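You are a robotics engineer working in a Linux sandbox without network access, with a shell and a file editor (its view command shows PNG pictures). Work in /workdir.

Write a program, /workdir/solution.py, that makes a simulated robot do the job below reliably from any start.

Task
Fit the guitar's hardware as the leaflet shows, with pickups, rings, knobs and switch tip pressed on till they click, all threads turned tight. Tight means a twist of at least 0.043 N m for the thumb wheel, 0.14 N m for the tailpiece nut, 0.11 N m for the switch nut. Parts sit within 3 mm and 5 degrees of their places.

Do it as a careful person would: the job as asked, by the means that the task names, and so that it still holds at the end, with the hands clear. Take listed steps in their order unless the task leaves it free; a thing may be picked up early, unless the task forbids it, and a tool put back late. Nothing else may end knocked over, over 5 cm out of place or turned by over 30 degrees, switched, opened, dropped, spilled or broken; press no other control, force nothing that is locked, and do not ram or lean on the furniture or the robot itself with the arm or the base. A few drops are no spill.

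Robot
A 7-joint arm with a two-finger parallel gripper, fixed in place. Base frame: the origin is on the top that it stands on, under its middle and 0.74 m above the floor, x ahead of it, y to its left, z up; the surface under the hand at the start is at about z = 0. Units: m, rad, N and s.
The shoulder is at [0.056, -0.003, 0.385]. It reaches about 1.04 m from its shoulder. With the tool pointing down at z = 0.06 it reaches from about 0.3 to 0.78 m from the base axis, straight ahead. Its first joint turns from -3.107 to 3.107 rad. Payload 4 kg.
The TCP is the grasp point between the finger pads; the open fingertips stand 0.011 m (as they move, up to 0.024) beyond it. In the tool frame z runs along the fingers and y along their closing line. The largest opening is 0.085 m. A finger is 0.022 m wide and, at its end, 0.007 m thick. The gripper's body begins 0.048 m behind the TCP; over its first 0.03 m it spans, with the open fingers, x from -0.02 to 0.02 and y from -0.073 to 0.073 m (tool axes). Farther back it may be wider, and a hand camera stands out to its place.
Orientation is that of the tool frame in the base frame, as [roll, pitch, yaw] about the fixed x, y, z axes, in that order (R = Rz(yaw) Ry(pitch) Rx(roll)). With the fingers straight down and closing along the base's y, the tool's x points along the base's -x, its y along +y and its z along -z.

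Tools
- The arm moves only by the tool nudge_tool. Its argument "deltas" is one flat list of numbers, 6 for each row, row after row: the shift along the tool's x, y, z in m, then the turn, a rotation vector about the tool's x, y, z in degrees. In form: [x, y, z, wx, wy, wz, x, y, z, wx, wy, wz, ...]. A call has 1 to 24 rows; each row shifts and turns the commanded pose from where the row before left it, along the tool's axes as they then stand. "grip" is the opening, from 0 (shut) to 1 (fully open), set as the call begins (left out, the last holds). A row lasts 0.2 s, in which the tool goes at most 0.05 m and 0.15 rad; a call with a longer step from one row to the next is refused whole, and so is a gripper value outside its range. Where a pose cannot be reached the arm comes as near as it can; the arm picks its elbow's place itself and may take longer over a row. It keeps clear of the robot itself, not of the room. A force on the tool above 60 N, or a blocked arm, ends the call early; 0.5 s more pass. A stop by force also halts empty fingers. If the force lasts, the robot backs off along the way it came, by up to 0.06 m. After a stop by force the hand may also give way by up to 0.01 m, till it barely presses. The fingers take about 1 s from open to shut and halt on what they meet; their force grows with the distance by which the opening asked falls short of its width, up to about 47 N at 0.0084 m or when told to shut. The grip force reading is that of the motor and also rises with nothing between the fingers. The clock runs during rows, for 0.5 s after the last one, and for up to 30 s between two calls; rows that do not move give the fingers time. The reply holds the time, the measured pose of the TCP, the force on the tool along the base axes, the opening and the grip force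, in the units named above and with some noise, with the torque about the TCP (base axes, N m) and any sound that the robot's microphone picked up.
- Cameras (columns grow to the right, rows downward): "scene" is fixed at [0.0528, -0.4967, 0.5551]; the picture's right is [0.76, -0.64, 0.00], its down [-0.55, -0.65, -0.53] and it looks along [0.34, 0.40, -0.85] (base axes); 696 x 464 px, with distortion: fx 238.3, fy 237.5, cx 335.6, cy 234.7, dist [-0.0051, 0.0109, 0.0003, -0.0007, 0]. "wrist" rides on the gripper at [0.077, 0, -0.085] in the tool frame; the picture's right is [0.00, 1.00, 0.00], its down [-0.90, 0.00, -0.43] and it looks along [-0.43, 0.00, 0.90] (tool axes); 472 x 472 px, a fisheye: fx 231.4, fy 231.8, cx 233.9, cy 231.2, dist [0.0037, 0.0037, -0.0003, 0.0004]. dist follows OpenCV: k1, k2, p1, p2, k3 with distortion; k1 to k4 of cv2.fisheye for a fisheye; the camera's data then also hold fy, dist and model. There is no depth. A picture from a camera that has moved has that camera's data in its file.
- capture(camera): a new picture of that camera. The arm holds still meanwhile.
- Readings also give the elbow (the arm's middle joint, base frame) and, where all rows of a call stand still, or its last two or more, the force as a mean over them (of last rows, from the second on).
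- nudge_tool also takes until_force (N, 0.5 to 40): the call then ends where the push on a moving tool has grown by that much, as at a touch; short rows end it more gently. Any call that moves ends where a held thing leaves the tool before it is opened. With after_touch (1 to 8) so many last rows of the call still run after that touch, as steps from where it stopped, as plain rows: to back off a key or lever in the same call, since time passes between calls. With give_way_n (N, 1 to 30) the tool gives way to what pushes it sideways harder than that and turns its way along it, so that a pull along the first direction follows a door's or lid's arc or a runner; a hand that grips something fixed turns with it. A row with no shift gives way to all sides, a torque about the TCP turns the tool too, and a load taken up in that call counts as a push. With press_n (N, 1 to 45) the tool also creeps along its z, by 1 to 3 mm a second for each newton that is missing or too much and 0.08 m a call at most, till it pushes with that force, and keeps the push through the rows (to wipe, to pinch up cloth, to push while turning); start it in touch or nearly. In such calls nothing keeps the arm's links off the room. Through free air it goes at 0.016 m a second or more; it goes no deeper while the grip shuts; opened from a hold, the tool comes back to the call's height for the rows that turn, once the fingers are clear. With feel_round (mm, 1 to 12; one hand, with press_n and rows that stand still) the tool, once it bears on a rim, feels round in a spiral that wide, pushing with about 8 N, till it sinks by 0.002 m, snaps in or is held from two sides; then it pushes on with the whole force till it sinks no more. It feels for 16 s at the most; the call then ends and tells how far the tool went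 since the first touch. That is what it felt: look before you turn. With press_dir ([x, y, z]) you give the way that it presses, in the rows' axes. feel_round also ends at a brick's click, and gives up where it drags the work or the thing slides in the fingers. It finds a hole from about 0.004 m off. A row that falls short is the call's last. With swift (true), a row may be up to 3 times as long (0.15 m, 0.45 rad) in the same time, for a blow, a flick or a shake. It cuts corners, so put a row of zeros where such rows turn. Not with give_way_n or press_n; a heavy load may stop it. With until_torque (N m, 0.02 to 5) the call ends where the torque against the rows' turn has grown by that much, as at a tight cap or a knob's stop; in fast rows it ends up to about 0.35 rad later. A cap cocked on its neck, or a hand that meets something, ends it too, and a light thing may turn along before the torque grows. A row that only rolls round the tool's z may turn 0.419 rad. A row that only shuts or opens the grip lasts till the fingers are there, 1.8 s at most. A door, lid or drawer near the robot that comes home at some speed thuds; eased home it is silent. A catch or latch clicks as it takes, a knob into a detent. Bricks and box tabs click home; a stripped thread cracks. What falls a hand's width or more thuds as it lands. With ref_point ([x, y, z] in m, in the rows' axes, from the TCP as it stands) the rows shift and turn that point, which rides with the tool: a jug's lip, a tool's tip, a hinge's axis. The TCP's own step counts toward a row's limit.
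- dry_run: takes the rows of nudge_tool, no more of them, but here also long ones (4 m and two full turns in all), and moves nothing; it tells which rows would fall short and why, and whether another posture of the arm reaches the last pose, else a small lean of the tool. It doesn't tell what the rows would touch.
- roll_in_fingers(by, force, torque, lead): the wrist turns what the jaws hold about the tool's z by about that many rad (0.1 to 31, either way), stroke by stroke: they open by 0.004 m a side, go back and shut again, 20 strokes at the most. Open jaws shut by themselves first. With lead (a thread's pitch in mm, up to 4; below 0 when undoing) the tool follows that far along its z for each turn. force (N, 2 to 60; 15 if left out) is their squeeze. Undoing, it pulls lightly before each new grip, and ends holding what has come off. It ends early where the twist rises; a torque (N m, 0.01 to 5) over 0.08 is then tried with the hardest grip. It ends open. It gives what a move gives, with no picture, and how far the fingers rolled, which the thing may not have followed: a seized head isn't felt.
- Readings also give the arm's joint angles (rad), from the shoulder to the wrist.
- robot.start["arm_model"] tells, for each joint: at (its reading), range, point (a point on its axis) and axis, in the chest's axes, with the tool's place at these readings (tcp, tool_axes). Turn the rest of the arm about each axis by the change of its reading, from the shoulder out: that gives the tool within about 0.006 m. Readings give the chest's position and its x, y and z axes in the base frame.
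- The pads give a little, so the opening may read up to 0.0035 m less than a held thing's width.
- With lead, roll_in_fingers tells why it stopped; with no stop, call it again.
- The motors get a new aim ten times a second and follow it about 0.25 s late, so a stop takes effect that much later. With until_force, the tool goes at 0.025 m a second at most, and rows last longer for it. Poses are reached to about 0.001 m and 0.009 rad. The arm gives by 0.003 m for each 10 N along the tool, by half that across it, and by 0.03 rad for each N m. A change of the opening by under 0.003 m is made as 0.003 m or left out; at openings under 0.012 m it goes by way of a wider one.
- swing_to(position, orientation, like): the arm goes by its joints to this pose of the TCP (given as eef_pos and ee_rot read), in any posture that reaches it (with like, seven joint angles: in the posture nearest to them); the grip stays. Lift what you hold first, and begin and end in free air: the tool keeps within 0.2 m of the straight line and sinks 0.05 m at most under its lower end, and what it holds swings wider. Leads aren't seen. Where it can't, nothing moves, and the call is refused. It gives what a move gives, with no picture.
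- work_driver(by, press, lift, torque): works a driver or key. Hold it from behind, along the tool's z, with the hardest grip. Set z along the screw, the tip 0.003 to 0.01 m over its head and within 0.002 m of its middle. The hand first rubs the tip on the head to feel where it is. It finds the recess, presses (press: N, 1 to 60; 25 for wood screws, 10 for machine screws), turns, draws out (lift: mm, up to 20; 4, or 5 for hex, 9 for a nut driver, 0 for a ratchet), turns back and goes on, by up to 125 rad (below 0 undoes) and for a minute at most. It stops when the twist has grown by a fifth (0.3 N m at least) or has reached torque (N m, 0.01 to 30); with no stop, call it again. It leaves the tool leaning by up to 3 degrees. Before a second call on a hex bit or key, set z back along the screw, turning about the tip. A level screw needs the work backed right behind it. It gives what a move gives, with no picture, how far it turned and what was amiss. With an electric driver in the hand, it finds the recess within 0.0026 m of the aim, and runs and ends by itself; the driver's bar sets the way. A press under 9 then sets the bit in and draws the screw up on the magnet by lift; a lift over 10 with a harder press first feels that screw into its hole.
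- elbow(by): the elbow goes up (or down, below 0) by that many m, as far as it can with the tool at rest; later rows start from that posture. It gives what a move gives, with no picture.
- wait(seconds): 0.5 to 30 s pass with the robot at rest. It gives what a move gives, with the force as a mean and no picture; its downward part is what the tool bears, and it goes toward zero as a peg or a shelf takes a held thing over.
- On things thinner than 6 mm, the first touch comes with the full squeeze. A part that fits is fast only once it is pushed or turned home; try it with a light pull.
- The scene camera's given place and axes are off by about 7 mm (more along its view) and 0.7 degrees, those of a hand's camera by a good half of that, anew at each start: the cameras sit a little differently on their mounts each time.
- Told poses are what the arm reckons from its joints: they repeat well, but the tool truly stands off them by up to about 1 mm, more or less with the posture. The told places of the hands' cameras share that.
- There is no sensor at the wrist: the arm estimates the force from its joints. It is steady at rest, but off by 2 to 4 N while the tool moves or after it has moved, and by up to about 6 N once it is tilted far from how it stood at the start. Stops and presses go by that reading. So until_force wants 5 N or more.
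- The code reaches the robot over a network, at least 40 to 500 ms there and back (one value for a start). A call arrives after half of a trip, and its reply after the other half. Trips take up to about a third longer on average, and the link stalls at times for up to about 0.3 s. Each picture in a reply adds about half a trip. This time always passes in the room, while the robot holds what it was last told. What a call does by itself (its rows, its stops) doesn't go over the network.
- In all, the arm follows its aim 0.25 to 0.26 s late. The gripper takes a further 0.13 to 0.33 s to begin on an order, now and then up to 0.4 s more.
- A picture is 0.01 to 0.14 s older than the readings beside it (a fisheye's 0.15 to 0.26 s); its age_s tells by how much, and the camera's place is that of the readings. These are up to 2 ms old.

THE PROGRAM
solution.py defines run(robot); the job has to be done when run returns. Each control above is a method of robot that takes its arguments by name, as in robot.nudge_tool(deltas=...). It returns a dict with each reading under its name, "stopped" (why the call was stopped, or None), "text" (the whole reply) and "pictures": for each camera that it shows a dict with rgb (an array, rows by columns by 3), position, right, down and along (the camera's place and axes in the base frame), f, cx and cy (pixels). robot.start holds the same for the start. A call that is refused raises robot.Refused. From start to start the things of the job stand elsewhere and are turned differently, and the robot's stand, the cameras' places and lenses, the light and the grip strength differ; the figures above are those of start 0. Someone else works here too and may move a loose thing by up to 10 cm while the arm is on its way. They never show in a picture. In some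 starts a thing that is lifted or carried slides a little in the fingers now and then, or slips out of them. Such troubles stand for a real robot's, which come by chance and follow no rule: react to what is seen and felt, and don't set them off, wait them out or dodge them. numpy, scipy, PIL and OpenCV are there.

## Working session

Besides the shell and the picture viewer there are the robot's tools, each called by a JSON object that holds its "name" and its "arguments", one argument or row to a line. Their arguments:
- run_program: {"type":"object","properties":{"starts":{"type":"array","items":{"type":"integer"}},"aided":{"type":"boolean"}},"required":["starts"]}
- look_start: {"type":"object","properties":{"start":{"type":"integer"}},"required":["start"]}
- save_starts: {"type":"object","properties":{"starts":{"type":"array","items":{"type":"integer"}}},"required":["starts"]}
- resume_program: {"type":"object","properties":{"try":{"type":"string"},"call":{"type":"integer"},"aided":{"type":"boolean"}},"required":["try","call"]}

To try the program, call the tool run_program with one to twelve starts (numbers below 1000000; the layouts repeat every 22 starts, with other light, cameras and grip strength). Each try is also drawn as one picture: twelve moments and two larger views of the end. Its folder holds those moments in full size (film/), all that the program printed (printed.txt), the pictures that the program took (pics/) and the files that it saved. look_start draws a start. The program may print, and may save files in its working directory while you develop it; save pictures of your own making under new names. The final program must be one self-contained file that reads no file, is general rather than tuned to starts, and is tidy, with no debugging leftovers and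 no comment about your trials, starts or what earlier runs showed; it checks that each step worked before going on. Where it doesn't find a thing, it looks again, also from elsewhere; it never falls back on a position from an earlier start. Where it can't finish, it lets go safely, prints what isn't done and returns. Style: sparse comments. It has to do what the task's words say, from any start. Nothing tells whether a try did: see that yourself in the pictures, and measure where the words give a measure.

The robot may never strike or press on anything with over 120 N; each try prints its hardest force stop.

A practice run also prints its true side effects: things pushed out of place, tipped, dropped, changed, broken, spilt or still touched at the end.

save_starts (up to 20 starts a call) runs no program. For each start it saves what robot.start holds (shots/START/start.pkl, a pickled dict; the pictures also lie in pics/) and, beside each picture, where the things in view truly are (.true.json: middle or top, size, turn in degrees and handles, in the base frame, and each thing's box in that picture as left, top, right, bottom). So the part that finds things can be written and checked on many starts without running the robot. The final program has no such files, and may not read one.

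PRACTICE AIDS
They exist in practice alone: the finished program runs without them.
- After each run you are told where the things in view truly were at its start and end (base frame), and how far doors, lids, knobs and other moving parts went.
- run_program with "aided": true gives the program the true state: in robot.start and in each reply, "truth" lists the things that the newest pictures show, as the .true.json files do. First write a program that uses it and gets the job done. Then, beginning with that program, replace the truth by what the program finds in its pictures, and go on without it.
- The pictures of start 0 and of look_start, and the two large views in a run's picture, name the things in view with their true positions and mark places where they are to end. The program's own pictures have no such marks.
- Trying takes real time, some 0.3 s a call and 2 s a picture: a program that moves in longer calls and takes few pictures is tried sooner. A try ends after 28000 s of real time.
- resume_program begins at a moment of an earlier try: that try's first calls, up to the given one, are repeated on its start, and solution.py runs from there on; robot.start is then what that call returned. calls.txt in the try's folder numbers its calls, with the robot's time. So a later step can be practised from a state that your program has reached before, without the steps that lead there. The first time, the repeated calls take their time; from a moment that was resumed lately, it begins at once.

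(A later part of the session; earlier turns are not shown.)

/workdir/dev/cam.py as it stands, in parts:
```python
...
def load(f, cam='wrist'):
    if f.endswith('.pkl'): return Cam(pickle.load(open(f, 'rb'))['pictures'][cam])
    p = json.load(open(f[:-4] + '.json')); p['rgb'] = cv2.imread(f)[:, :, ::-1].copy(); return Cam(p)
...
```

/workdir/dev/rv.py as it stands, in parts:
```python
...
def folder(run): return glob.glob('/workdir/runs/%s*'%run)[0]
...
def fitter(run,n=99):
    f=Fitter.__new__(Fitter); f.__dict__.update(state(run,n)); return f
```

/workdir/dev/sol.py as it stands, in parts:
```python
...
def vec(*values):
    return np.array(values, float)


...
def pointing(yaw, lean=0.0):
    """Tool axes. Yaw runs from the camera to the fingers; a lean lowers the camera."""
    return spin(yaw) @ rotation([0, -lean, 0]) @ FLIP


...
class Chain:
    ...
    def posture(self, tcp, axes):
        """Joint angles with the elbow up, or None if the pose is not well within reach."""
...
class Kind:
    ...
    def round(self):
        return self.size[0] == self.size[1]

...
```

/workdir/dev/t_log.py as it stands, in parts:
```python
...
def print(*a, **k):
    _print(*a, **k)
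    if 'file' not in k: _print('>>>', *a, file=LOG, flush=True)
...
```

```bash
cd /workdir && cat > /tmp/a1.py <<'E'
import sys; sys.path.insert(0,'/workdir/dev')
from rv import *
sh=pickle.load(open(folder('026_start7')+'/shots.pkl','rb'))
for n,told,f,c,b,o,truth in sh:
    if 700<n<1000:
        T={t['name']:t for t in truth}
        print(n,[(k,(np.array(T[k]['centre'])*1000).round(1).tolist(),T[k]['yaw'],T[k]['tilt']) for k in ('electric guitar','guitar bridge','guitar tailpiece') if k in T])
f=fitter('026_start7',6)
ax=pointing(np.radians(-180.1),np.radians(10.3))
print(f.chain.posture(vec(297,71.7,90.1),ax), f.joints, f.chain.limits.T, f.tcp)
print(f.text)
E
python /tmp/a1.py; tail -30 runs/026_start7/printed.txt | cut -c1-400; ls runs/026_start7/film
```

```text
739 [('guitar bridge', [505.0, -237.0, 6.0], 1.0, 0), ('guitar tailpiece', [303.0, 123.0, 49.0], -90.0, 0)]
744 [('guitar bridge', [505.0, -237.0, 6.0], 1.0, 0), ('guitar tailpiece', [303.0, 123.0, 49.0], -90.0, 0)]
749 [('guitar bridge', [505.0, -237.0, 6.0], 1.0, 0), ('guitar tailpiece', [303.0, 123.0, 49.0], -90.0, 0)]
755 [('guitar bridge', [505.0, -237.0, 6.0], 1.0, 0), ('guitar tailpiece', [303.0, 123.0, 49.0], -90.0, 0)]
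765 [('guitar bridge', [281.0, -29.0, 193.0], 121.0, 10), ('guitar tailpiece', [303.0, 123.0, 49.0], -90.0, 0)]
785 [('guitar bridge', [304.0, 72.0, 59.0], 90.0, 0), ('guitar tailpiece', [302.0, 123.0, 49.0], -90.0, 0)]
790 [('guitar bridge', [304.0, 72.0, 59.0], 90.0, 0), ('guitar tailpiece', [302.0, 123.0, 49.0], -90.0, 0)]
795 [('guitar bridge', [304.0, 72.0, 59.0], 90.0, 0), ('guitar tailpiece', [302.0, 123.0, 49.0], -90.0, 0)]
801 [('guitar bridge', [304.0, 72.0, 59.0], 90.0, 0), ('guitar tailpiece', [302.0, 123.0, 49.0], -90.0, 0)]
811 [('guitar bridge', [304.0, 72.0, 59.0], 90.0, 0), ('guitar tailpiece', [302.0, 123.0, 49.0], -90.0, 0)]
844 [('guitar bridge', [304.0, 72.0, 59.0], 90.0, 0), ('guitar tailpiece', [302.0, 123.0, 49.0], -90.0, 0)]
849 [('guitar bridge', [304.0, 72.0, 59.0], 90.0, 0), ('guitar tailpiece', [302.0, 123.0, 49.0], -90.0, 0)]
854 [('guitar bridge', [304.0, 72.0, 59.0], 90.0, 0), ('guitar tailpiece', [302.0, 123.0, 49.0], -90.0, 0)]
860 [('guitar bridge', [304.0, 72.0, 59.0], 90.0, 0), ('guitar tailpiece', [302.0, 123.0, 49.0], -90.0, 0)]
872 [('guitar bridge', [304.0, 72.0, 59.0], 90.0, 0), ('guitar tailpiece', [302.0, 123.0, 49.0], -90.0, 0)]
912 [('guitar bridge', [304.0, 72.0, 59.0], 90.0, 0), ('guitar tailpiece', [302.0, 123.0, 49.0], -90.0, 0)]
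917 [('guitar bridge', [304.0, 72.0, 59.0], 90.0, 0), ('guitar tailpiece', [302.0, 123.0, 49.0], -90.0, 0)]
922 [('guitar bridge', [304.0, 72.0, 59.0], 90.0, 0), ('guitar tailpiece', [302.0, 123.0, 49.0], -90.0, 0)]
928 [('guitar bridge', [304.0, 72.0, 59.0], 90.0, 0), ('guitar tailpiece', [302.0, 123.0, 49.0], -90.0, 0)]
942 [('guitar bridge', [304.0, 72.0, 59.0], 90.0, 0), ('guitar tailpiece', [302.0, 123.0, 49.0], -90.0, 0)]
988 [('guitar bridge', [301.0, 71.0, 59.0], 100.0, 0), ('guitar tailpiece', [290.0, 121.0, 49.0], -79.0, 0)]
991 [('guitar bridge', [301.0, 71.0, 59.0], 100.0, 0), ('guitar tailpiece', [290.0, 121.0, 49.0], -79.0, 0)]
994 [('guitar bridge', [301.0, 71.0, 59.0], 100.0, 0), ('guitar tailpiece', [290.0, 121.0, 49.0], -79.0, 0)]
999 [('guitar bridge', [301.0, 71.0, 59.0], 100.0, 0), ('guitar tailpiece', [290.0, 121.0, 49.0], -79.0, 0)]
[ 0.23  0.7   0.    2.35 -0.15  0.28 -0.08] [ 0.21  0.7  -0.    2.25 -0.11  0.27 -0.11] [[-3.05 -2.2  -3.05  0.03 -3.05 -2.04 -3.05]
 [ 3.05  2.2   3.05  2.53  3.05  2.04  3.05]] [353.9  75.8  88.4]
time: 1767.4
eef_pos: [0.3539, 0.0758, 0.0884]
ee_rot: [-3.127, 0.089, -0.005]
contact_force: [-0.4, -0.5, -0.4]
torque: [0.07, 0.08, -0.08]
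opening: 0.0
finger_force: 35.8
joint angles: [0.211, 0.703, -0.003, 2.255, -0.113, 0.267, -0.11]
elbow: [0.327, 0.0518, 0.7059]
joints allow a turn about the tool's z of: [4.189, -4.538]
chest position: [-0.0, 0.0002, 0.3848]
chest axes: [[1.0, 0.0, 0.0], [0.0, 1.0, 0.0], [0.0, 0.0, 1.0]]
stops so far: 1, the hardest at 286 N
stopped in row 2: the force on the tool passed its limit at 286 N (the readings are from after the stop); the commanded pose is now the measured one
  File "solution.py", line 1689, in run
    try: step()
         ~~~~^^
  File "solution.py", line 1683, in work
    s.insist(s.fit, job); s.insist(s.turn_guitar, s.room.frame[2])
    ~~~~~~~~^^^^^^^^^^^^
  File "solution.py", line 1567, in insist
    self.recover(trouble)
    ~~~~~~~~~~~~^^^^^^^^^
  File "solution.py", line 1552, in recover
    self.search(part.centre)
    ~~~~~~~~~~~^^^^^^^^^^^^^
  File "solution.py", line 1194, in search
    self.note(views, [(middle - 150, middle + 150) for middle in unplaced(self.room.frame, place)[:2]])
    ~~~~~~~~~^^^^^^^^^^^^^^^^^^^^^^^^^^^^^^^^^^^^^^^^^^^^^^^^^^^^^^^^^^^^^^^^^^^^^^^^^^^^^^^^^^^^^^^^^^
  File "solution.py", line 1661, in note
    t = time.process_time(); super().note(views, box); r = s.room
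                             ~~~~~~~~~~~~^^^^^^^^^^^^
  File "solution.py", line 1201, in note
    for parts in find_parts(views, room, kinds, box, base) for part in parts if part.score > 0.17
                 ~~~~~~~~~~^^^^^^^^^^^^^^^^^^^^^^^^^^^^^^^
  File "solution.py", line 962, in find_parts
    found = [guess for guess in guesses(kind, layers if kind.round else own)
                                ~~~~~~~^^^^^^^^^^^^^^^^^^^^^^^^^^^^^^^^^^^^^
  File "solution.py", line 919, in guesses
    best, best_yaw = np.full(edges.shape[:2], -1.0), np.zeros(edges.shape[:2])
                             ^^^^^^^^^^^
AttributeError: 'float' object has no attribute 'shape'

Not done: ['pickup ring', 'switch plate', 'switch nut', 'switch tip', 'gold knob', 'gold knob', 'black knob', 'black knob'] cpu 53 MB 326
00_0s.png
01_57s.png
02_118s.png
03_223s.png
04_363s.png
05_568s.png
06_918s.png
07_1137s.png
08_1406s.png
09_1731s.png
10_2137s.png
11_2575s.png
```

```bash
cd /workdir && for s in 0 2 3 4 5 7 8 13 19 20; do echo == $s; n=$(grep -A6 "JOB 5" runs/026_start$s/log.txt | grep "touch" | head -1 | sed 's/\[\([0-9]*\) .*/\1/'); [ -n "$n" ] && awk -v n=$n '$1>=n-1 && $1<=n+1' runs/026_start$s/trace.txt | cut -c1-150; done; grep -h "hardest at" runs/026_start*/trace.txt | sed 's/.*\(stops so far[^N]*N\).*/\1/' | sort | uniq -c; grep -c "touch>lower" runs/026_start*/trace.txt
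```

```text
== 0
792 1920 fasten>touch>settle>move nudge 3  [297.7 120.3 106.8] [-180.1   10.1] F [-2.7  0.5  0.5] w 0.0 37N 
793 1923 fasten>touch>lower>move nudge 11 {'until_force': 6} [297.8 120.   90.5] [-180.1   10.1] F [-2.1  0.5 -1.3] w 0.0 37N ['stopped in row 11: the
794 1924 fasten>lift nudge 4  [297.4 120.3 120.6] [-180.1   10. ] F [-4.3  0.  -2.1] w 0.0 37N 
== 2
803 1788 fasten>touch>settle>move nudge 3  [296.3  70.5 106.5] [-180.1   10.4] F [ 0.5 -0.7 -2.1] w 0.0 34N 
804 1791 fasten>touch>lower>move nudge 11 {'until_force': 6} [296.5  70.4  90.5] [-180.1   10.3] F [ 0.8 -1.9 -1.1] w 0.0 34N ['stopped in row 11: the
805 1792 fasten>lift nudge 4  [296.9  70.6 121. ] [-180.1   10.3] F [ 1.2 -1.1 -2.3] w 0.0 34N 
== 3
804 2096 fasten>touch>settle>move nudge 3  [296.3  70.9 106.8] [-179.2   10.6] F [-1.1 -0.4 -0.1] w 0.0 35N 
805 2100 fasten>touch>lower>move nudge 11 {'until_force': 6} [296.2  70.9  90.4] [-179.2   10.6] F [-0.1 -2.2  0.5] w 0.0 33N ['stopped in row 11: the
806 2101 fasten>lift nudge 4  [295.8  70.6 121.2] [-179.2   10.5] F [-1.1 -1.  -1. ] w 0.0 35N 
== 4
876 2010 fasten>touch>settle>move nudge 3  [297.2 122.2 106.5] [-180.3   10.3] F [ 1.  -0.6  0.6] w 0.0 40N 
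877 2013 fasten>touch>lower>move nudge 11 {'until_force': 6} [297.2 122.3  90.8] [-180.3   10.3] F [ 0.2 -0.3  2.4] w 0.0 40N ['stopped in row 11: the
878 2014 fasten>lift nudge 4  [296.6 121.9 120.8] [-180.2   10.3] F [-0.2  0.   0.3] w 0.0 41N 
== 5
716 1628 fasten>touch>settle>move nudge 3  [ 296.1 -129.   106.6] [-180.    10.2] F [-0.8  1.   0.5] w 0.0 46N 
717 1631 fasten>touch>lower>move nudge 11 {'until_force': 6} [ 295.8 -129.2   90.3] [-180.    10.2] F [ 0.  -1.3  2.1] w 0.0 47N ['stopped in row 10: 
718 1633 fasten>lift nudge 4  [ 295.7 -128.9  120.3] [-180.    10.2] F [-0.5  0.1 -2.1] w 0.0 45N 
== 7
777 1763 fasten>touch>settle>move nudge 3  [296.7  71.3 106.5] [-180.1   10.3] F [-1.9 -1.5  1.1] w 0.0 36N 
778 1766 fasten>touch>lower>move nudge 11 {'until_force': 6} [297.   71.7  90.1] [-180.1   10.3] F [-1.9 -0.9  1.4] w 0.0 36N ['stopped in row 11: the
779 1767 fasten>lift nudge 4  [353.9  75.8  88.4] [-180.4    5.1] F [-0.4 -0.5 -0.4] w 0.0 36N ['stops so far: 1, the hardest at 286 N', 'stopped in r
== 8
712 1647 fasten>touch>settle>move nudge 3  [296.7 -28.9 107. ] [-180.1   10.3] F [-0.8  0.5  1.3] w 0.0 39N 
713 1650 fasten>touch>lower>move nudge 11 {'until_force': 6} [296.3 -29.1  90.3] [-180.1   10.3] F [-0.7  0.4  2.8] w 0.0 38N ['stopped in row 11: the
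714 1651 fasten>lift nudge 4  [296.9 -29.3 120.5] [-180.1   10.2] F [0.3 0.  0.6] w 0.0 39N 
== 13
872 2042 fasten>touch>settle>move nudge 3  [295.   71.1 106.6] [-179.9   10.3] F [ 0.7  1.4 -3.1] w 0.0 37N 
873 2045 fasten>touch>lower>move nudge 11 {'until_force': 6} [295.4  70.9  90.4] [-179.9   10.3] F [ 0.   1.9 -1.5] w 0.0 36N ['stopped in row 11: the
874 2046 fasten>lift nudge 4  [295.   70.9 120.8] [-179.9   10.2] F [ 0.   1.6 -2.7] w 0.0 37N 
== 19
== 20
    397 stops so far: 1, the hardest at 286 N
runs/026_start0/trace.txt:25
runs/026_start13/trace.txt:24
runs/026_start19/trace.txt:6
runs/026_start2/trace.txt:52
runs/026_start20/trace.txt:10
runs/026_start3/trace.txt:36
runs/026_start4/trace.txt:21
runs/026_start5/trace.txt:14
runs/026_start7/trace.txt:28
runs/026_start8/trace.txt:36
```

```bash
cd /workdir && for s in 0 13; do echo == $s; cat runs/026_start$s/log.txt | cut -c1-200 | grep -v "^  " ; done
```

```text
== 0
[38 64s] guitar [304.1 -29.7   0. ] mount [-0.5 -2.3 -1.5 -0.5  2.1 -4.8] gains [9.4 9.3 9.3]
[113 214s] noted 22 views 16s rail parts rail 0.47 [-136. -231.    4.] up 1.00 2 17 lack [] weak []
[113 214s] JOB 0 thumb wheel
[128 274s] inspect thumb wheel 0.62 [-136. -206.   19.] up 1.00 -> thumb wheel 0.65 [-136. -206.   19.] up 1.00 err [-0. -1.  0.] dyaw 0 tilt 0
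[128 274s] pick [75.  15.5] w 19 30
[145 309s] held err [ 0.2  0.2 -0.8] dyaw 0 tilt 17 exp tilt 15
[151 321s] put on [-149.9   15.5]
[158 332s] touch 7.2 home 3.8 lean 5 
[200 479s] touch 4.0 home 3.8 lean 6 
[220 528s] touch 3.9 home 3.8 lean 6 
[231 553s] JOB 1 thumb wheel
[246 606s] inspect thumb wheel 0.59 [-136. -156.   19.] up 1.00 -> thumb wheel 0.65 [-136. -156.   19.] up 1.00 err [ 0.4 -1.   0. ] dyaw 0 tilt 0
[246 606s] pick [90.  20.6] w 19 30
[263 639s] held err [ 1.8 -1.   0.4] dyaw 0 tilt 21 exp tilt 21
[275 660s] put on [-150.2   20.6]
[285 675s] touch 7.2 home 3.8 lean 10 
[330 824s] touch 3.9 home 3.8 lean 10 
[351 873s] touch 3.8 home 3.8 lean 10 
[361 897s] JOB 2 tailpiece
[377 920s] inspect tailpiece 0.52 [ 179. -345.    6.] up 1.00 -> tailpiece 0.54 [ 179. -345.    6.] up 1.00 err [-0.2 -0.7  0. ] dyaw -0 tilt 0
[377 920s] pick [86.8  5.7] w 18 29
[400 958s] held err [ 1.3 -0.1 -0.7] dyaw 0 tilt 5 exp tilt 6
[407 970s] put on [-179.7    5.5]
[417 985s] touch 0.1 home -0.2 lean 6 
[418 986s] JOB 3 tailpiece nut
[434 1028s] inspect tailpiece nut 0.45 [-282. -221.    6.] up 1.00 -> tailpiece nut 0.47 [-282. -221.    6.] up 1.00 err [ 0.1 -1.1 -0.5] dyaw 0 tilt 0
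[434 1028s] pick [75.  15.5] w 20 31
[453 1065s] held err [ 0.9 -0.2  0.3] dyaw 0 tilt 16 exp tilt 15
[460 1077s] put on [-149.9   15.8]
[465 1084s] touch 17.9 home 12.3 lean -0 
[527 1304s] touch 11.9 home 12.3 lean -0 
[551 1357s] touch 12.0 home 12.3 lean -0 
>>> Trying again: the tailpiece nut is not home
[573 1400s] touch 12.0 home 12.3 lean 0 
[593 1448s] touch 12.0 home 12.3 lean -0 
[603 1472s] JOB 4 tailpiece nut
[619 1505s] inspect tailpiece nut 0.37 [-321. -318.    6.] up 1.00 -> tailpiece nut 0.36 [-320. -318.    6.] up 1.00 err [-0.2 -0.6 -0.5] dyaw 0 tilt 0
[619 1505s] pick [75.  10.3] w 20 31
[641 1544s] held err [ 0.6 -0.7 -0.5] dyaw 0 tilt 10 exp tilt 10
[647 1555s] put on [-135.1   10.2]
[654 1564s] touch 18.0 home 12.3 lean 11 
[714 1776s] touch 12.0 home 12.3 lean 10 
[735 1824s] touch 11.9 home 12.3 lean 10 
[745 1847s] JOB 5 bridge
[761 1869s] inspect bridge 0.39 [202. -63.   6.] up 1.00 -> bridge 0.49 [202. -63.   6.] up 1.00 err [ 0.9 -0.5  0. ] dyaw -0 tilt 0
[761 1869s] pick [78.6  5.7] w 14 25
[781 1903s] held err [ 0.4  0.1 -0.3] dyaw -0 tilt 6 exp tilt 6
[787 1914s] put on [-180.1    5.8]
[793 1923s] touch 9.9 home 9.8 lean 10 
[794 1924s] JOB 6 silver pickup
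[810 1945s] inspect silver pickup 0.57 [-51. 416.  13.] up 1.00 -> silver pickup 0.50 [-52. 416.  13.] up 1.00 err [ 1.4 -0.4  0. ] dyaw 0 tilt 0
[810 1945s] pick [-52.9  10.3] w 38 49
[828 1973s] held err [ 0.3  0.5 -0.5] dyaw 0 tilt 10 exp tilt 10
[834 1984s] put on [-180.    10.4]
[840 1993s] touch -12.8 home -13.8 lean 10 
[850 2006s] touch -13.9 home -13.8 lean 10 clicked
[851 2008s] JOB 7 black pickup
[867 2033s] inspect black pickup 0.68 [-192.  441.   13.] up 1.00 -> black pickup 0.70 [-192.  441.   13.] up 1.00 err [ 0.7 -0.2  0. ] dyaw -0 tilt 0
[867 2033s] pick [-170.3   10.3] w 38 49
[887 2068s] held err [ 0.4 -0.1 -0.4] dyaw 0 tilt 10 exp tilt 10
[893 2079s] put on [-180.    10.1]
[901 2091s] touch -12.5 home -13.8 lean 10 
[911 2104s] touch -13.9 home -13.8 lean 10 clicked
[912 2105s] JOB 8 pickup ring
[928 2131s] inspect pickup ring 0.73 [  99. -191.    4.] up 1.00 -> pickup ring 0.76 [  99. -191.    4.] up 1.00 err [ 0.6 -0.9  0. ] dyaw 0 tilt 0
[928 2131s] pick [88.1 10.3] w 47 58
[944 2155s] held err [ 1.2 -0.6 -0.4] dyaw 0 tilt 10 exp tilt 10
[951 2167s] put on [-180.   10.]
[959 2178s] touch 1.4 home -0.2 lean 10 
[973 2197s] touch 0.3 home -0.2 lean 10 clicked
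[974 2199s] JOB 9 pickup ring
[990 2223s] inspect pickup ring 0.51 [  16. -208.    4.] up 1.00 -> pickup ring 0.56 [  16. -208.    4.] up 1.00 err [-0.  -1.9  0. ] dyaw -0 tilt 0
[1006 2245s] inspect pickup ring 0.56 [  16. -208.    4.] up 1.00 -> pickup ring 0.59 [  16. -208.    4.] up 1.00 err [-0.3 -1.4  0. ] dyaw -0 tilt 0
[1022 2267s] inspect pickup ring 0.59 [  16. -208.    4.] up 1.00 -> pickup ring 0.56 [  16. -208.    4.] up 1.00 err [-0.1 -1.5  0. ] dyaw 0 tilt 0
[1038 2289s] inspect pickup ring 0.56 [  16. -208.    4.] up 1.00 -> pickup ring 0.57 [  16. -208.    4.] up 1.00 err [-0.3 -1.4  0. ] dyaw -0 tilt 0
[1054 2313s] inspect pickup ring 0.57 [  16. -208.    4.] up 1.00 -> pickup ring 0.55 [  16. -208.    4.] up 1.00 err [-0.2 -1.7  0. ] dyaw -0 tilt 0
[1070 2337s] inspect pickup ring 0.55 [  16. -208.    4.] up 1.00 -> pickup ring 0.55 [  16. -208.    4.] up 1.00 err [-0.2 -1.6  0. ] dyaw -0 tilt 0
[1086 2362s] inspect pickup ring 0.55 [  16. -208.    4.] up 1.00 -> pickup ring 0.56 [  16. -208.    4.] up 1.00 err [-0.3 -1.8  0. ] dyaw -0 tilt 0
[1102 2385s] inspect pickup ring 0.56 [  16. -208.    4.] up 1.00 -> pickup ring 0.56 [  16. -208.    4.] up 1.00 err [-0.3 -1.8  0. ] dyaw -0 tilt 0
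[1163 2500s] noted 18 views 9s rail parts rail 0.47 [-136. -231.    4.] up 1.00 2 8 lack [] weak []
[1179 2536s] inspect pickup ring 0.51 [  16. -208.    4.] up 1.00 -> pickup ring 0.54 [  16. -208.    4.] up 1.00 err [-0.3 -1.8  0. ] dyaw -0 tilt 0
[1195 2561s] inspect pickup ring 0.54 [  16. -208.    4.] up 1.00 -> pickup ring 0.61 [  16. -208.    4.] up 1.00 err [-0.2 -1.4  0. ] dyaw -0 tilt 0
[1211 2583s] inspect pickup ring 0.61 [  16. -208.    4.] up 1.00 -> pickup ring 0.56 [  16. -208.    4.] up 1.00 err [-0.2 -1.8  0. ] dyaw -0 tilt 0
[1227 2607s] inspect pickup ring 0.56 [  16. -208.    4.] up 1.00 -> pickup ring 0.54 [  16. -208.    4.] up 1.00 err [-0.2 -1.8  0. ] dyaw -0 tilt 0
[1243 2630s] inspect pickup ring 0.54 [  16. -208.    4.] up 1.00 -> pickup ring 0.58 [  16. -208.    4.] up 1.00 err [-0.3 -1.4  0. ] dyaw -0 tilt 0
[1259 2656s] inspect pickup ring 0.58 [  16. -208.    4.] up 1.00 -> pickup ring 0.59 [  16. -208.    4.] up 1.00 err [-0.2 -1.4  0. ] dyaw 0 tilt 0
[1275 2683s] inspect pickup ring 0.59 [  16. -208.    4.] up 1.00 -> pickup ring 0.54 [  16. -208.    4.] up 1.00 err [-0.2 -1.7  0. ] dyaw -0 tilt 0
[1291 2705s] inspect pickup ring 0.54 [  16. -208.    4.] up 1.00 -> pickup ring 0.59 [  16. -208.    4.] up 1.00 err [-0.3 -1.4  0. ] dyaw 0 tilt 0
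[1291 2705s] turn to 9.2
[1312 2746s] register [26.9  1.3  9.3]
[1386 2892s] noted 22 views 10s rail parts rail 0.47 [-136. -231.    4.] up 1.00 2 8 lack [] weak []
[1402 2934s] inspect pickup ring 0.64 [  16. -208.    4.] up 1.00 -> pickup ring 0.69 [  16. -208.    4.] up 1.00 err [ 0.2 -1.7  0. ] dyaw -0 tilt 0
[1402 2934s] pick [-200.1    5.7] w 9.5 20.5
>>> Trying again: the hand fell short (stopped in row 3: the held thing left the tool; the commanded pose is now the measured one)
[1421 2972s] put down pickup ring 1.00 [ -70. -430.    4.] up 1.00
[1451 3017s] noted 4 views 2s rail parts rail 0.47 [-136. -231.    4.] up 1.00 2 8 lack ['pickup ring'] weak ['gold knob 0.28 [-229. -455.    8.] up 1.00', 'switch tip 0.24 [-199. -267.    6.] up -0.0
[1451 3017s] inspect pickup ring 1.00 [ -70. -430.    4.] up 1.00 -> None None
[1451 3017s] turn to 0.0
[1471 3059s] register [-2.  -1.7  0.7]
[1531 3171s] noted 18 views 8s rail parts rail 0.47 [-136. -231.    4.] up 1.00 2 9 lack [] weak []
[1547 3204s] inspect pickup ring 0.51 [  11. -200.    4.] up 1.00 -> pickup ring 0.52 [  12. -200.    4.] up 1.00 err [-0.2 -1.4  0. ] dyaw 1 tilt 0
[1563 3229s] inspect pickup ring 0.52 [  12. -200.    4.] up 1.00 -> pickup ring 0.55 [  11. -200.    4.] up 1.00 err [-0.4 -1.3  0. ] dyaw 0 tilt 0
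[1579 3254s] inspect pickup ring 0.55 [  11. -200.    4.] up 1.00 -> pickup ring 0.54 [  11. -200.    4.] up 1.00 err [-0.4 -1.3  0. ] dyaw 0 tilt 0
[1595 3278s] inspect pickup ring 0.54 [  11. -200.    4.] up 1.00 -> pickup ring 0.56 [  11. -200.    4.] up 1.00 err [-0.5 -1.6  0. ] dyaw 0 tilt 0
[1611 3304s] inspect pickup ring 0.56 [  11. -200.    4.] up 1.00 -> pickup ring 0.54 [  11. -200.    4.] up 1.00 err [-0.4 -1.4  0. ] dyaw 1 tilt 0
[1627 3328s] inspect pickup ring 0.54 [  11. -200.    4.] up 1.00 -> pickup ring 0.53 [  11. -200.    4.] up 1.00 err [-0.5 -1.3  0. ] dyaw 0 tilt 0
[1643 3353s] inspect pickup ring 0.53 [  11. -200.    4.] up 1.00 -> pickup ring 0.53 [  11. -200.    4.] up 1.00 err [-0.4 -1.2  0. ] dyaw 1 tilt 0
[1659 3378s] inspect pickup ring 0.53 [  11. -200.    4.] up 1.00 -> pickup ring 0.53 [  11. -200.    4.] up 1.00 err [-0.5 -1.5  0. ] dyaw 0 tilt 0
[1659 3378s] turn to 9.2
[1680 3421s] register [23.7 -0.9  9.1]
[1754 3566s] noted 22 views 10s rail parts rail 0.47 [-136. -231.    4.] up 1.00 2 8 lack [] weak []
[1770 3608s] inspect pickup ring 0.62 [  12. -199.    4.] up 1.00 -> pickup ring 0.71 [  12. -200.    4.] up 1.00 err [ 0.2 -1.3  0. ] dyaw 0 tilt 0
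[1770 3608s] pick [-194.8    5.7] w 9.5 20.5
>>> Trying again: the hand fell short (stopped in row 3: the held thing left the tool; the commanded pose is now the measured one)
[1789 3645s] put down pickup ring 1.00 [ -90. -430.    4.] up 1.00
[1819 3690s] noted 4 views 2s rail parts rail 0.47 [-136. -231.    4.] up 1.00 2 8 lack ['pickup ring'] weak ['switch tip 0.17 [-199. -267.    6.] up -0.00']
[1819 3690s] inspect pickup ring 1.00 [ -90. -430.    4.] up 1.00 -> None None
[1819 3690s] turn to 0.0
[1839 3735s] register [-5.8 -3.   0.6]
[1899 3844s] noted 18 views 10s rail parts rail 0.47 [-136. -231.    4.] up 1.00 2 9 lack [] weak []
[1915 3890s] inspect pickup ring 0.54 [  13. -186.    4.] up 1.00 -> pickup ring 0.53 [  13. -186.    4.] up 1.00 err [ 0.2 -0.4  0. ] dyaw -0 tilt 0
[1931 3931s] inspect pickup ring 0.53 [  13. -186.    4.] up 1.00 -> pickup ring 0.52 [  13. -186.    4.] up 1.00 err [ 0.4 -0.5  0. ] dyaw 0 tilt 0
[1947 3971s] inspect pickup ring 0.52 [  13. -186.    4.] up 1.00 -> pickup ring 0.54 [  13. -186.    4.] up 1.00 err [ 0.4 -0.5  0. ] dyaw 0 tilt 0
[1963 4011s] inspect pickup ring 0.54 [  13. -186.    4.] up 1.00 -> pickup ring 0.54 [  13. -186.    4.] up 1.00 err [ 0.1 -0.5  0. ] dyaw 0 tilt 0
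[1979 4050s] inspect pickup ring 0.54 [  13. -186.    4.] up 1.00 -> pickup ring 0.55 [  13. -186.    4.] up 1.00 err [ 0.3 -0.4  0. ] dyaw -0 tilt 0
[1995 4088s] inspect pickup ring 0.55 [  13. -186.    4.] up 1.00 -> pickup ring 0.55 [  13. -186.    4.] up 1.00 err [ 0.2 -0.6  0. ] dyaw -0 tilt 0
[2011 4127s] inspect pickup ring 0.55 [  13. -186.    4.] up 1.00 -> pickup ring 0.55 [  13. -186.    4.] up 1.00 err [ 0.3 -0.4  0. ] dyaw -0 tilt 0
[2027 4166s] inspect pickup ring 0.55 [  13. -186.    4.] up 1.00 -> pickup ring 0.55 [  13. -186.    4.] up 1.00 err [ 0.2 -0.7  0. ] dyaw -0 tilt 0
[2027 4166s] turn to 9.2
[2048 4208s] register [18.6 -2.1  9.3]
[2122 4353s] noted 22 views 9s rail parts rail 0.47 [-136. -231.    4.] up 1.00 2 8 lack [] weak []
[2138 4403s] inspect pickup ring 0.56 [  14. -186.    4.] up 1.00 -> pickup ring 0.71 [  14. -186.    4.] up 1.00 err [ 0.7 -0.4  0. ] dyaw -0 tilt 0
[2154 4435s] inspect pickup ring 0.71 [  14. -186.    4.] up 1.00 -> pickup ring 0.70 [  14. -186.    4.] up 1.00 err [ 0.7 -0.5  0. ] dyaw -0 tilt 0
[2170 4474s] inspect pickup ring 0.70 [  14. -186.    4.] up 1.00 -> pickup ring 0.71 [  14. -186.    4.] up 1.00 err [ 0.7 -0.5  0. ] dyaw -0 tilt 0
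[2186 4520s] inspect pickup ring 0.71 [  14. -186.    4.] up 1.00 -> pickup ring 0.72 [  14. -186.    4.] up 1.00 err [ 0.7 -0.4  0. ] dyaw -0 tilt 0
[2202 4552s] inspect pickup ring 0.72 [  14. -186.    4.] up 1.00 -> pickup ring 0.70 [  14. -186.    4.] up 1.00 err [ 0.7 -0.3  0. ] dyaw -0 tilt 0
[2218 4581s] inspect pickup ring 0.70 [  14. -186.    4.] up 1.00 -> pickup ring 0.74 [  14. -186.    4.] up 1.00 err [ 1.  -0.4  0. ] dyaw -0 tilt 0
[2234 4613s] inspect pickup ring 0.74 [  14. -186.    4.] up 1.00 -> pickup ring 0.70 [  14. -186.    4.] up 1.00 err [ 0.7 -0.4  0. ] dyaw -0 tilt 0
[2250 4649s] inspect pickup ring 0.70 [  14. -186.    4.] up 1.00 -> pickup ring 0.73 [  14. -186.    4.] up 1.00 err [ 0.9 -0.4  0. ] dyaw -0 tilt 0
[2250 4649s] turn to -9.2
>>> Trying again: the hand fell short (None)
[2277 4715s] inspect pickup ring 0.73 [  14. -186.    4.] up 1.00 -> pickup ring 0.73 [  14. -186.    4.] up 1.00 err [ 0.8 -0.6  0. ] dyaw -0 tilt 0
[2277 4715s] pick [-200.     5.7] w 9.5 20.5
[2296 4751s] put down pickup ring 1.00 [  70. -290.    4.] up 1.00
[2326 4796s] noted 4 views 1s rail parts rail 0.47 [-136. -231.    4.] up 1.00 2 7 lack ['gold knob'] weak []
[2326 4796s] inspect pickup ring 1.00 [  70. -290.    4.] up 1.00 -> None None
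[2341 4824s] inspect pickup ring 0.73 [  71. -180.    4.] up 1.00 -> pickup ring 0.76 [  72. -181.    4.] up 1.00 err [ 1.1 -1.5  0. ] dyaw -0 tilt 0
[2341 4824s] pick [69.6 15.5] w 47 58
[2357 4858s] held err [0.3 0.  0.5] dyaw -0 tilt 15 exp tilt 15
[2360 4861s] held err [0.7 0.1 0.2] dyaw -0 tilt 15 exp tilt 15
[2363 4865s] held err [0.1 0.1 0.8] dyaw -0 tilt 16 exp tilt 15
[2366 4873s] held err [ 1.3  0.1 -0. ] dyaw 0 tilt 16 exp tilt 16
[2366 4873s] register [-35.6   1.   -8.1]
[2372 4883s] put on [-188.1   15.5]
[2378 4891s] touch 1.2 home -0.2 lean 16 
[2390 4907s] touch -0.4 home -0.2 lean 15 clicked
[2391 4908s] turn to 0.0
[2412 4954s] register [-12.4  -1.2   0.2]
[2412 4954s] JOB 10 switch plate
[2427 4989s] inspect switch plate 0.78 [-136. -256.   18.] up 1.00 -> switch plate 0.74 [-136. -256.   18.] up 1.00 err [ 0.2 -1.   0. ] dyaw 0 tilt 0
[2427 4989s] pick [-255.    10.3] w 36 47
[2444 5021s] held err [ 0.7 -0.5  0.1] dyaw 0 tilt 10 exp tilt 10
[2450 5033s] put on [-194.8   10.3]
[2456 5042s] touch -0.1 home -0.2 lean 6 
[2457 5044s] JOB 11 switch nut
[2473 5073s] inspect switch nut 0.41 [-141. -323.   12.] up 1.00 -> switch nut 0.42 [-138. -323.   12.] up 1.00 err [ 1.9 -2.6 -4. ] dyaw 0 tilt 28
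[2473 5073s] pick [90.   2.3] w 21 32
>>> Trying again: the switch nut is not where it should be
[2494 5110s] noted 4 views 2s rail parts rail 0.47 [-136. -231.    4.] up 1.00 2 5 lack ['gold knob'] weak []
[2509 5138s] inspect switch nut 0.50 [-141. -322.   12.] up 1.00 -> switch nut 0.43 [-138. -323.   12.] up 1.00 err [ 2.  -2.6 -4. ] dyaw 0 tilt 28
[2509 5138s] pick [90.   2.3] w 21 32
>>> Trying again: the switch nut is not where it should be
[2530 5175s] noted 4 views 2s rail parts rail 0.47 [-136. -231.    4.] up 1.00 2 5 lack ['gold knob'] weak []
[2545 5207s] inspect switch nut 0.53 [-139. -322.   12.] up 1.00 -> switch nut 0.43 [-138. -323.   12.] up 1.00 err [ 2.1 -2.8 -4. ] dyaw 0 tilt 28
[2545 5207s] pick [90.   2.3] w 21 32
>>> Trying again: the switch nut is not where it should be
[2566 5242s] noted 4 views 2s rail parts rail 0.47 [-136. -231.    4.] up 1.00 2 5 lack ['gold knob'] weak []
[2581 5271s] inspect switch nut 0.53 [-139. -322.   12.] up 1.00 -> switch nut 0.43 [-138. -323.   12.] up 1.00 err [ 2.2 -2.6 -4. ] dyaw 0 tilt 28
[2581 5271s] pick [90.   2.3] w 21 32
>>> Trying again: the switch nut is not where it should be
[2602 5308s] noted 4 views 2s rail parts rail 0.47 [-136. -231.    4.] up 1.00 2 5 lack ['gold knob'] weak []
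[2617 5337s] inspect switch nut 0.53 [-139. -322.   12.] up 1.00 -> switch nut 0.44 [-139. -323.   12.] up 1.00 err [ 1.7 -2.8 -4. ] dyaw 0 tilt 28
[2617 5337s] pick [75.   2.3] w 21 32
>>> Trying again: the switch nut is not where it should be
[2638 5375s] noted 4 views 2s rail parts rail 0.47 [-136. -231.    4.] up 1.00 2 5 lack ['gold knob'] weak []
[2653 5400s] inspect switch nut 0.50 [-141. -322.   12.] up 1.00 -> tailpiece nut 0.39 [-142. -323.   14.] up 1.00 
[2714 5517s] noted 18 views 7s rail parts rail 0.47 [-136. -231.    4.] up 1.00 2 6 lack [] weak []
[2730 5554s] inspect switch nut 0.42 [-140. -322.   12.] up 1.00 -> switch nut 0.42 [-138. -323.   12.] up 1.00 err [ 2.1 -2.7 -4. ] dyaw 0 tilt 28
[2730 5554s] pick [90.   2.3] w 21 32
>>> Trying again: the switch nut is not where it should be
[2751 5589s] noted 4 views 2s rail parts rail 0.47 [-136. -231.    4.] up 1.00 2 6 lack [] weak []
[2766 5618s] inspect switch nut 0.53 [-139. -322.   12.] up 1.00 -> switch nut 0.40 [-140. -323.   12.] up 1.00 err [ 0.2 -2.7 -4. ] dyaw 0 tilt 28
[2766 5618s] pick [75.   2.3] w 21 32
>>> Trying again: the switch nut is not where it should be
[2787 5656s] noted 4 views 2s rail parts rail 0.47 [-136. -231.    4.] up 1.00 2 6 lack [] weak []
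[2802 5685s] inspect switch nut 0.50 [-141. -322.   12.] up 1.00 -> tailpiece nut 0.38 [-142. -323.   14.] up 1.00 
[2863 5805s] noted 18 views 7s rail parts rail 0.47 [-136. -231.    4.] up 1.00 2 6 lack [] weak []
[2879 5839s] inspect switch nut 0.44 [-140. -322.   12.] up 1.00 -> tailpiece nut 0.39 [-142. -323.   14.] up 1.00 
[2879 5839s] turn to 9.2
[2900 5890s] register [14.   0.8  9.1]
[2974 6037s] noted 22 views 10s rail parts rail 0.47 [-136. -231.    4.] up 1.00 2 6 lack [] weak []
[2990 6071s] inspect switch nut 0.40 [-140. -323.   12.] up 1.00 -> switch nut 0.42 [-138. -323.   12.] up 1.00 err [ 2.1 -2.9 -4. ] dyaw 0 tilt 28
[2990 6071s] pick [90.   2.3] w 21 32
>>> Trying again: the switch nut is not where it should be
>>> Stopped: the switch nut is not where it should be
>>> Not done: ['switch nut', 'switch tip', 'gold knob', 'gold knob', 'black knob', 'black knob'] cpu 184 MB 336
== 13
[38 67s] guitar [302.  -79.1  -0. ] mount [-0.4 -3.  -1.2 -1.  -4.3 -8. ] gains [7.9 8.5 9.2]
[113 207s] noted 22 views 16s rail parts rail 0.56 [-134. -230.    4.] up 1.00 2 16 lack ['black knob'] weak []
[113 207s] JOB 0 thumb wheel
[129 256s] inspect thumb wheel 0.65 [-122. -194.   11.] up 1.00 -> thumb wheel 0.66 [-123. -194.   11.] up 1.00 err [-0.5  0.8  0. ] dyaw 0 tilt 0
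[129 256s] pick [30.  15.5] w 19 30
[145 287s] held err [-0.2  0.   0.6] dyaw 0 tilt 16 exp tilt 16
[151 299s] put on [-164.8   15.1]
[157 308s] touch 6.9 home 3.8 lean 10 
[197 449s] touch 3.8 home 3.8 lean 10 
[217 497s] touch 3.5 home 3.8 lean 10 
[227 521s] JOB 1 thumb wheel
[242 559s] inspect thumb wheel 0.56 [-134. -155.   19.] up 1.00 -> thumb wheel 0.62 [-134. -155.   19.] up 1.00 err [-0.4  0.7  0. ] dyaw 0 tilt 0
[242 559s] pick [75.  15.5] w 19 30
[257 591s] held err [-0.6  0.5 -0.1] dyaw 0 tilt 16 exp tilt 15
[263 603s] put on [-165.    15.5]
[269 612s] touch 7.0 home 3.8 lean 16 
[310 753s] touch 3.9 home 3.8 lean 15 
[333 805s] touch 3.8 home 3.8 lean 15 
[343 830s] JOB 2 tailpiece
[359 852s] inspect tailpiece 0.57 [ 200. -296.    6.] up 1.00 -> tailpiece 0.53 [ 200. -296.    6.] up 1.00 err [-0.9  0.7  0. ] dyaw 0 tilt 0
[359 852s] pick [82.4 10.3] w 18 29
[375 878s] held err [-1.2  0.   0. ] dyaw -1 tilt 10 exp tilt 10
[381 892s] put on [-179.8   10.2]
[387 901s] touch -0.5 home -0.2 lean 10 
[388 903s] JOB 3 tailpiece nut
[404 933s] inspect tailpiece nut 0.46 [-273. -316.    6.] up 1.00 -> tailpiece nut 0.42 [-272. -317.    6.] up 1.00 err [ 0.   1.4 -0.5] dyaw 0 tilt 0
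[404 933s] pick [90.   5.7] w 20 31
>>> Trying again: the hand fell short (stopped in row 5: the held thing left the tool; the commanded pose is now the measured one)
[440 991s] noted 4 views 3s rail parts rail 0.56 [-134. -230.    4.] up 1.00 2 12 lack ['black knob', 'gold knob'] weak []
[455 1020s] inspect tailpiece nut 0.50 [-271. -316.    6.] up 1.00 -> tailpiece nut 0.41 [-272. -317.    6.] up 1.00 err [ 0.3  1.2 -0.5] dyaw 0 tilt 0
[455 1020s] pick [90.   5.7] w 20 31
[472 1052s] held err [-0.3  0.6  0.5] dyaw 0 tilt 6 exp tilt 6
[478 1063s] put on [-150.1    5.6]
[483 1070s] touch 17.6 home 12.3 lean 6 
[539 1276s] touch 11.6 home 12.3 lean 6 
[559 1325s] touch 11.6 home 12.3 lean 6 
[569 1348s] JOB 4 tailpiece nut
[585 1395s] inspect tailpiece nut 0.49 [-339. -204.    6.] up 1.00 -> tailpiece nut 0.50 [-339. -204.    6.] up 1.00 err [ 0.6  0.3 -0.5] dyaw 0 tilt 0
[585 1395s] pick [75.  10.3] w 20 31
[603 1431s] held err [-0.2  0.5  0.1] dyaw 0 tilt 10 exp tilt 10
[609 1442s] put on [-150.1   10.1]
[617 1452s] touch 17.6 home 12.3 lean 10 
[669 1643s] touch 11.8 home 12.3 lean 10 
[690 1693s] touch 11.6 home 12.3 lean 10 
>>> Trying again: the tailpiece nut is not home
[709 1725s] touch 11.6 home 12.3 lean 10 
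[729 1773s] touch 11.8 home 12.3 lean 10 
>>> Trying again: the tailpiece nut is not home
[751 1809s] touch 11.7 home 12.3 lean 10 
[775 1862s] touch 11.8 home 12.3 lean 10 
>>> Trying again: the tailpiece nut is not home
[792 1892s] touch 11.8 home 12.3 lean 10 
[813 1942s] touch 11.8 home 12.3 lean 10 
[825 1968s] JOB 5 bridge
[841 1990s] inspect bridge 0.38 [195. -89.   6.] up 1.00 -> bridge 0.43 [195. -88.   6.] up 1.00 err [-0.8  0.4  0. ] dyaw -1 tilt 0
[841 1990s] pick [-118.5   10.3] w 14 25
[857 2019s] held err [-1.   0.   0.5] dyaw -0 tilt 11 exp tilt 10
[863 2031s] put on [-179.9   10.2]
[873 2045s] touch 9.8 home 9.8 lean 10 
[874 2046s] JOB 6 silver pickup
[890 2067s] inspect silver pickup 0.59 [ 71. 437.  13.] up 1.00 -> silver pickup 0.50 [ 71. 438.  13.] up 1.00 err [-0.7 -1.4  0. ] dyaw 1 tilt 0
[890 2067s] pick [-59.4  10.3] w 38 49
[914 2103s] held err [-2.  0.  1.] dyaw -0 tilt 10 exp tilt 10
[920 2114s] put on [-179.9   10.1]
[930 2129s] touch -13.0 home -13.8 lean 10 
[939 2140s] touch -14.0 home -13.8 lean 10 clicked
[940 2142s] JOB 7 black pickup
[956 2167s] inspect black pickup 0.70 [-40. 444.  13.] up 1.00 -> black pickup 0.74 [-40. 444.  13.] up 1.00 err [-0.6 -1.5  0. ] dyaw -1 tilt 0
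[956 2167s] pick [-141.6   10.3] w 38 49
[972 2196s] held err [-1.2 -0.3  0.6] dyaw -0 tilt 11 exp tilt 10
[978 2208s] put on [-179.9   10.2]
[984 2217s] touch -12.9 home -13.8 lean 10 
[993 2228s] touch -13.9 home -13.8 lean 10 clicked
[994 2230s] JOB 8 pickup ring
[1010 2253s] inspect pickup ring 0.78 [ 100. -190.    4.] up 1.00 -> pickup ring 0.78 [ 100. -190.    4.] up 1.00 err [-0.8  0.7  0. ] dyaw -0 tilt 0
[1010 2253s] pick [87.9 10.3] w 47 58
>>> Trying again: the swing fell short (the held thing left the tool; the commanded pose is now the measured one)
>>> Traceback (most recent call last):
AttributeError: 'float' object has no attribute 'shape'

>>> Not done: ['pickup ring', 'pickup ring', 'switch plate', 'switch nut', 'switch tip', 'gold knob', 'gold knob', 'black knob', 'black knob'] cpu 44 MB 344
```

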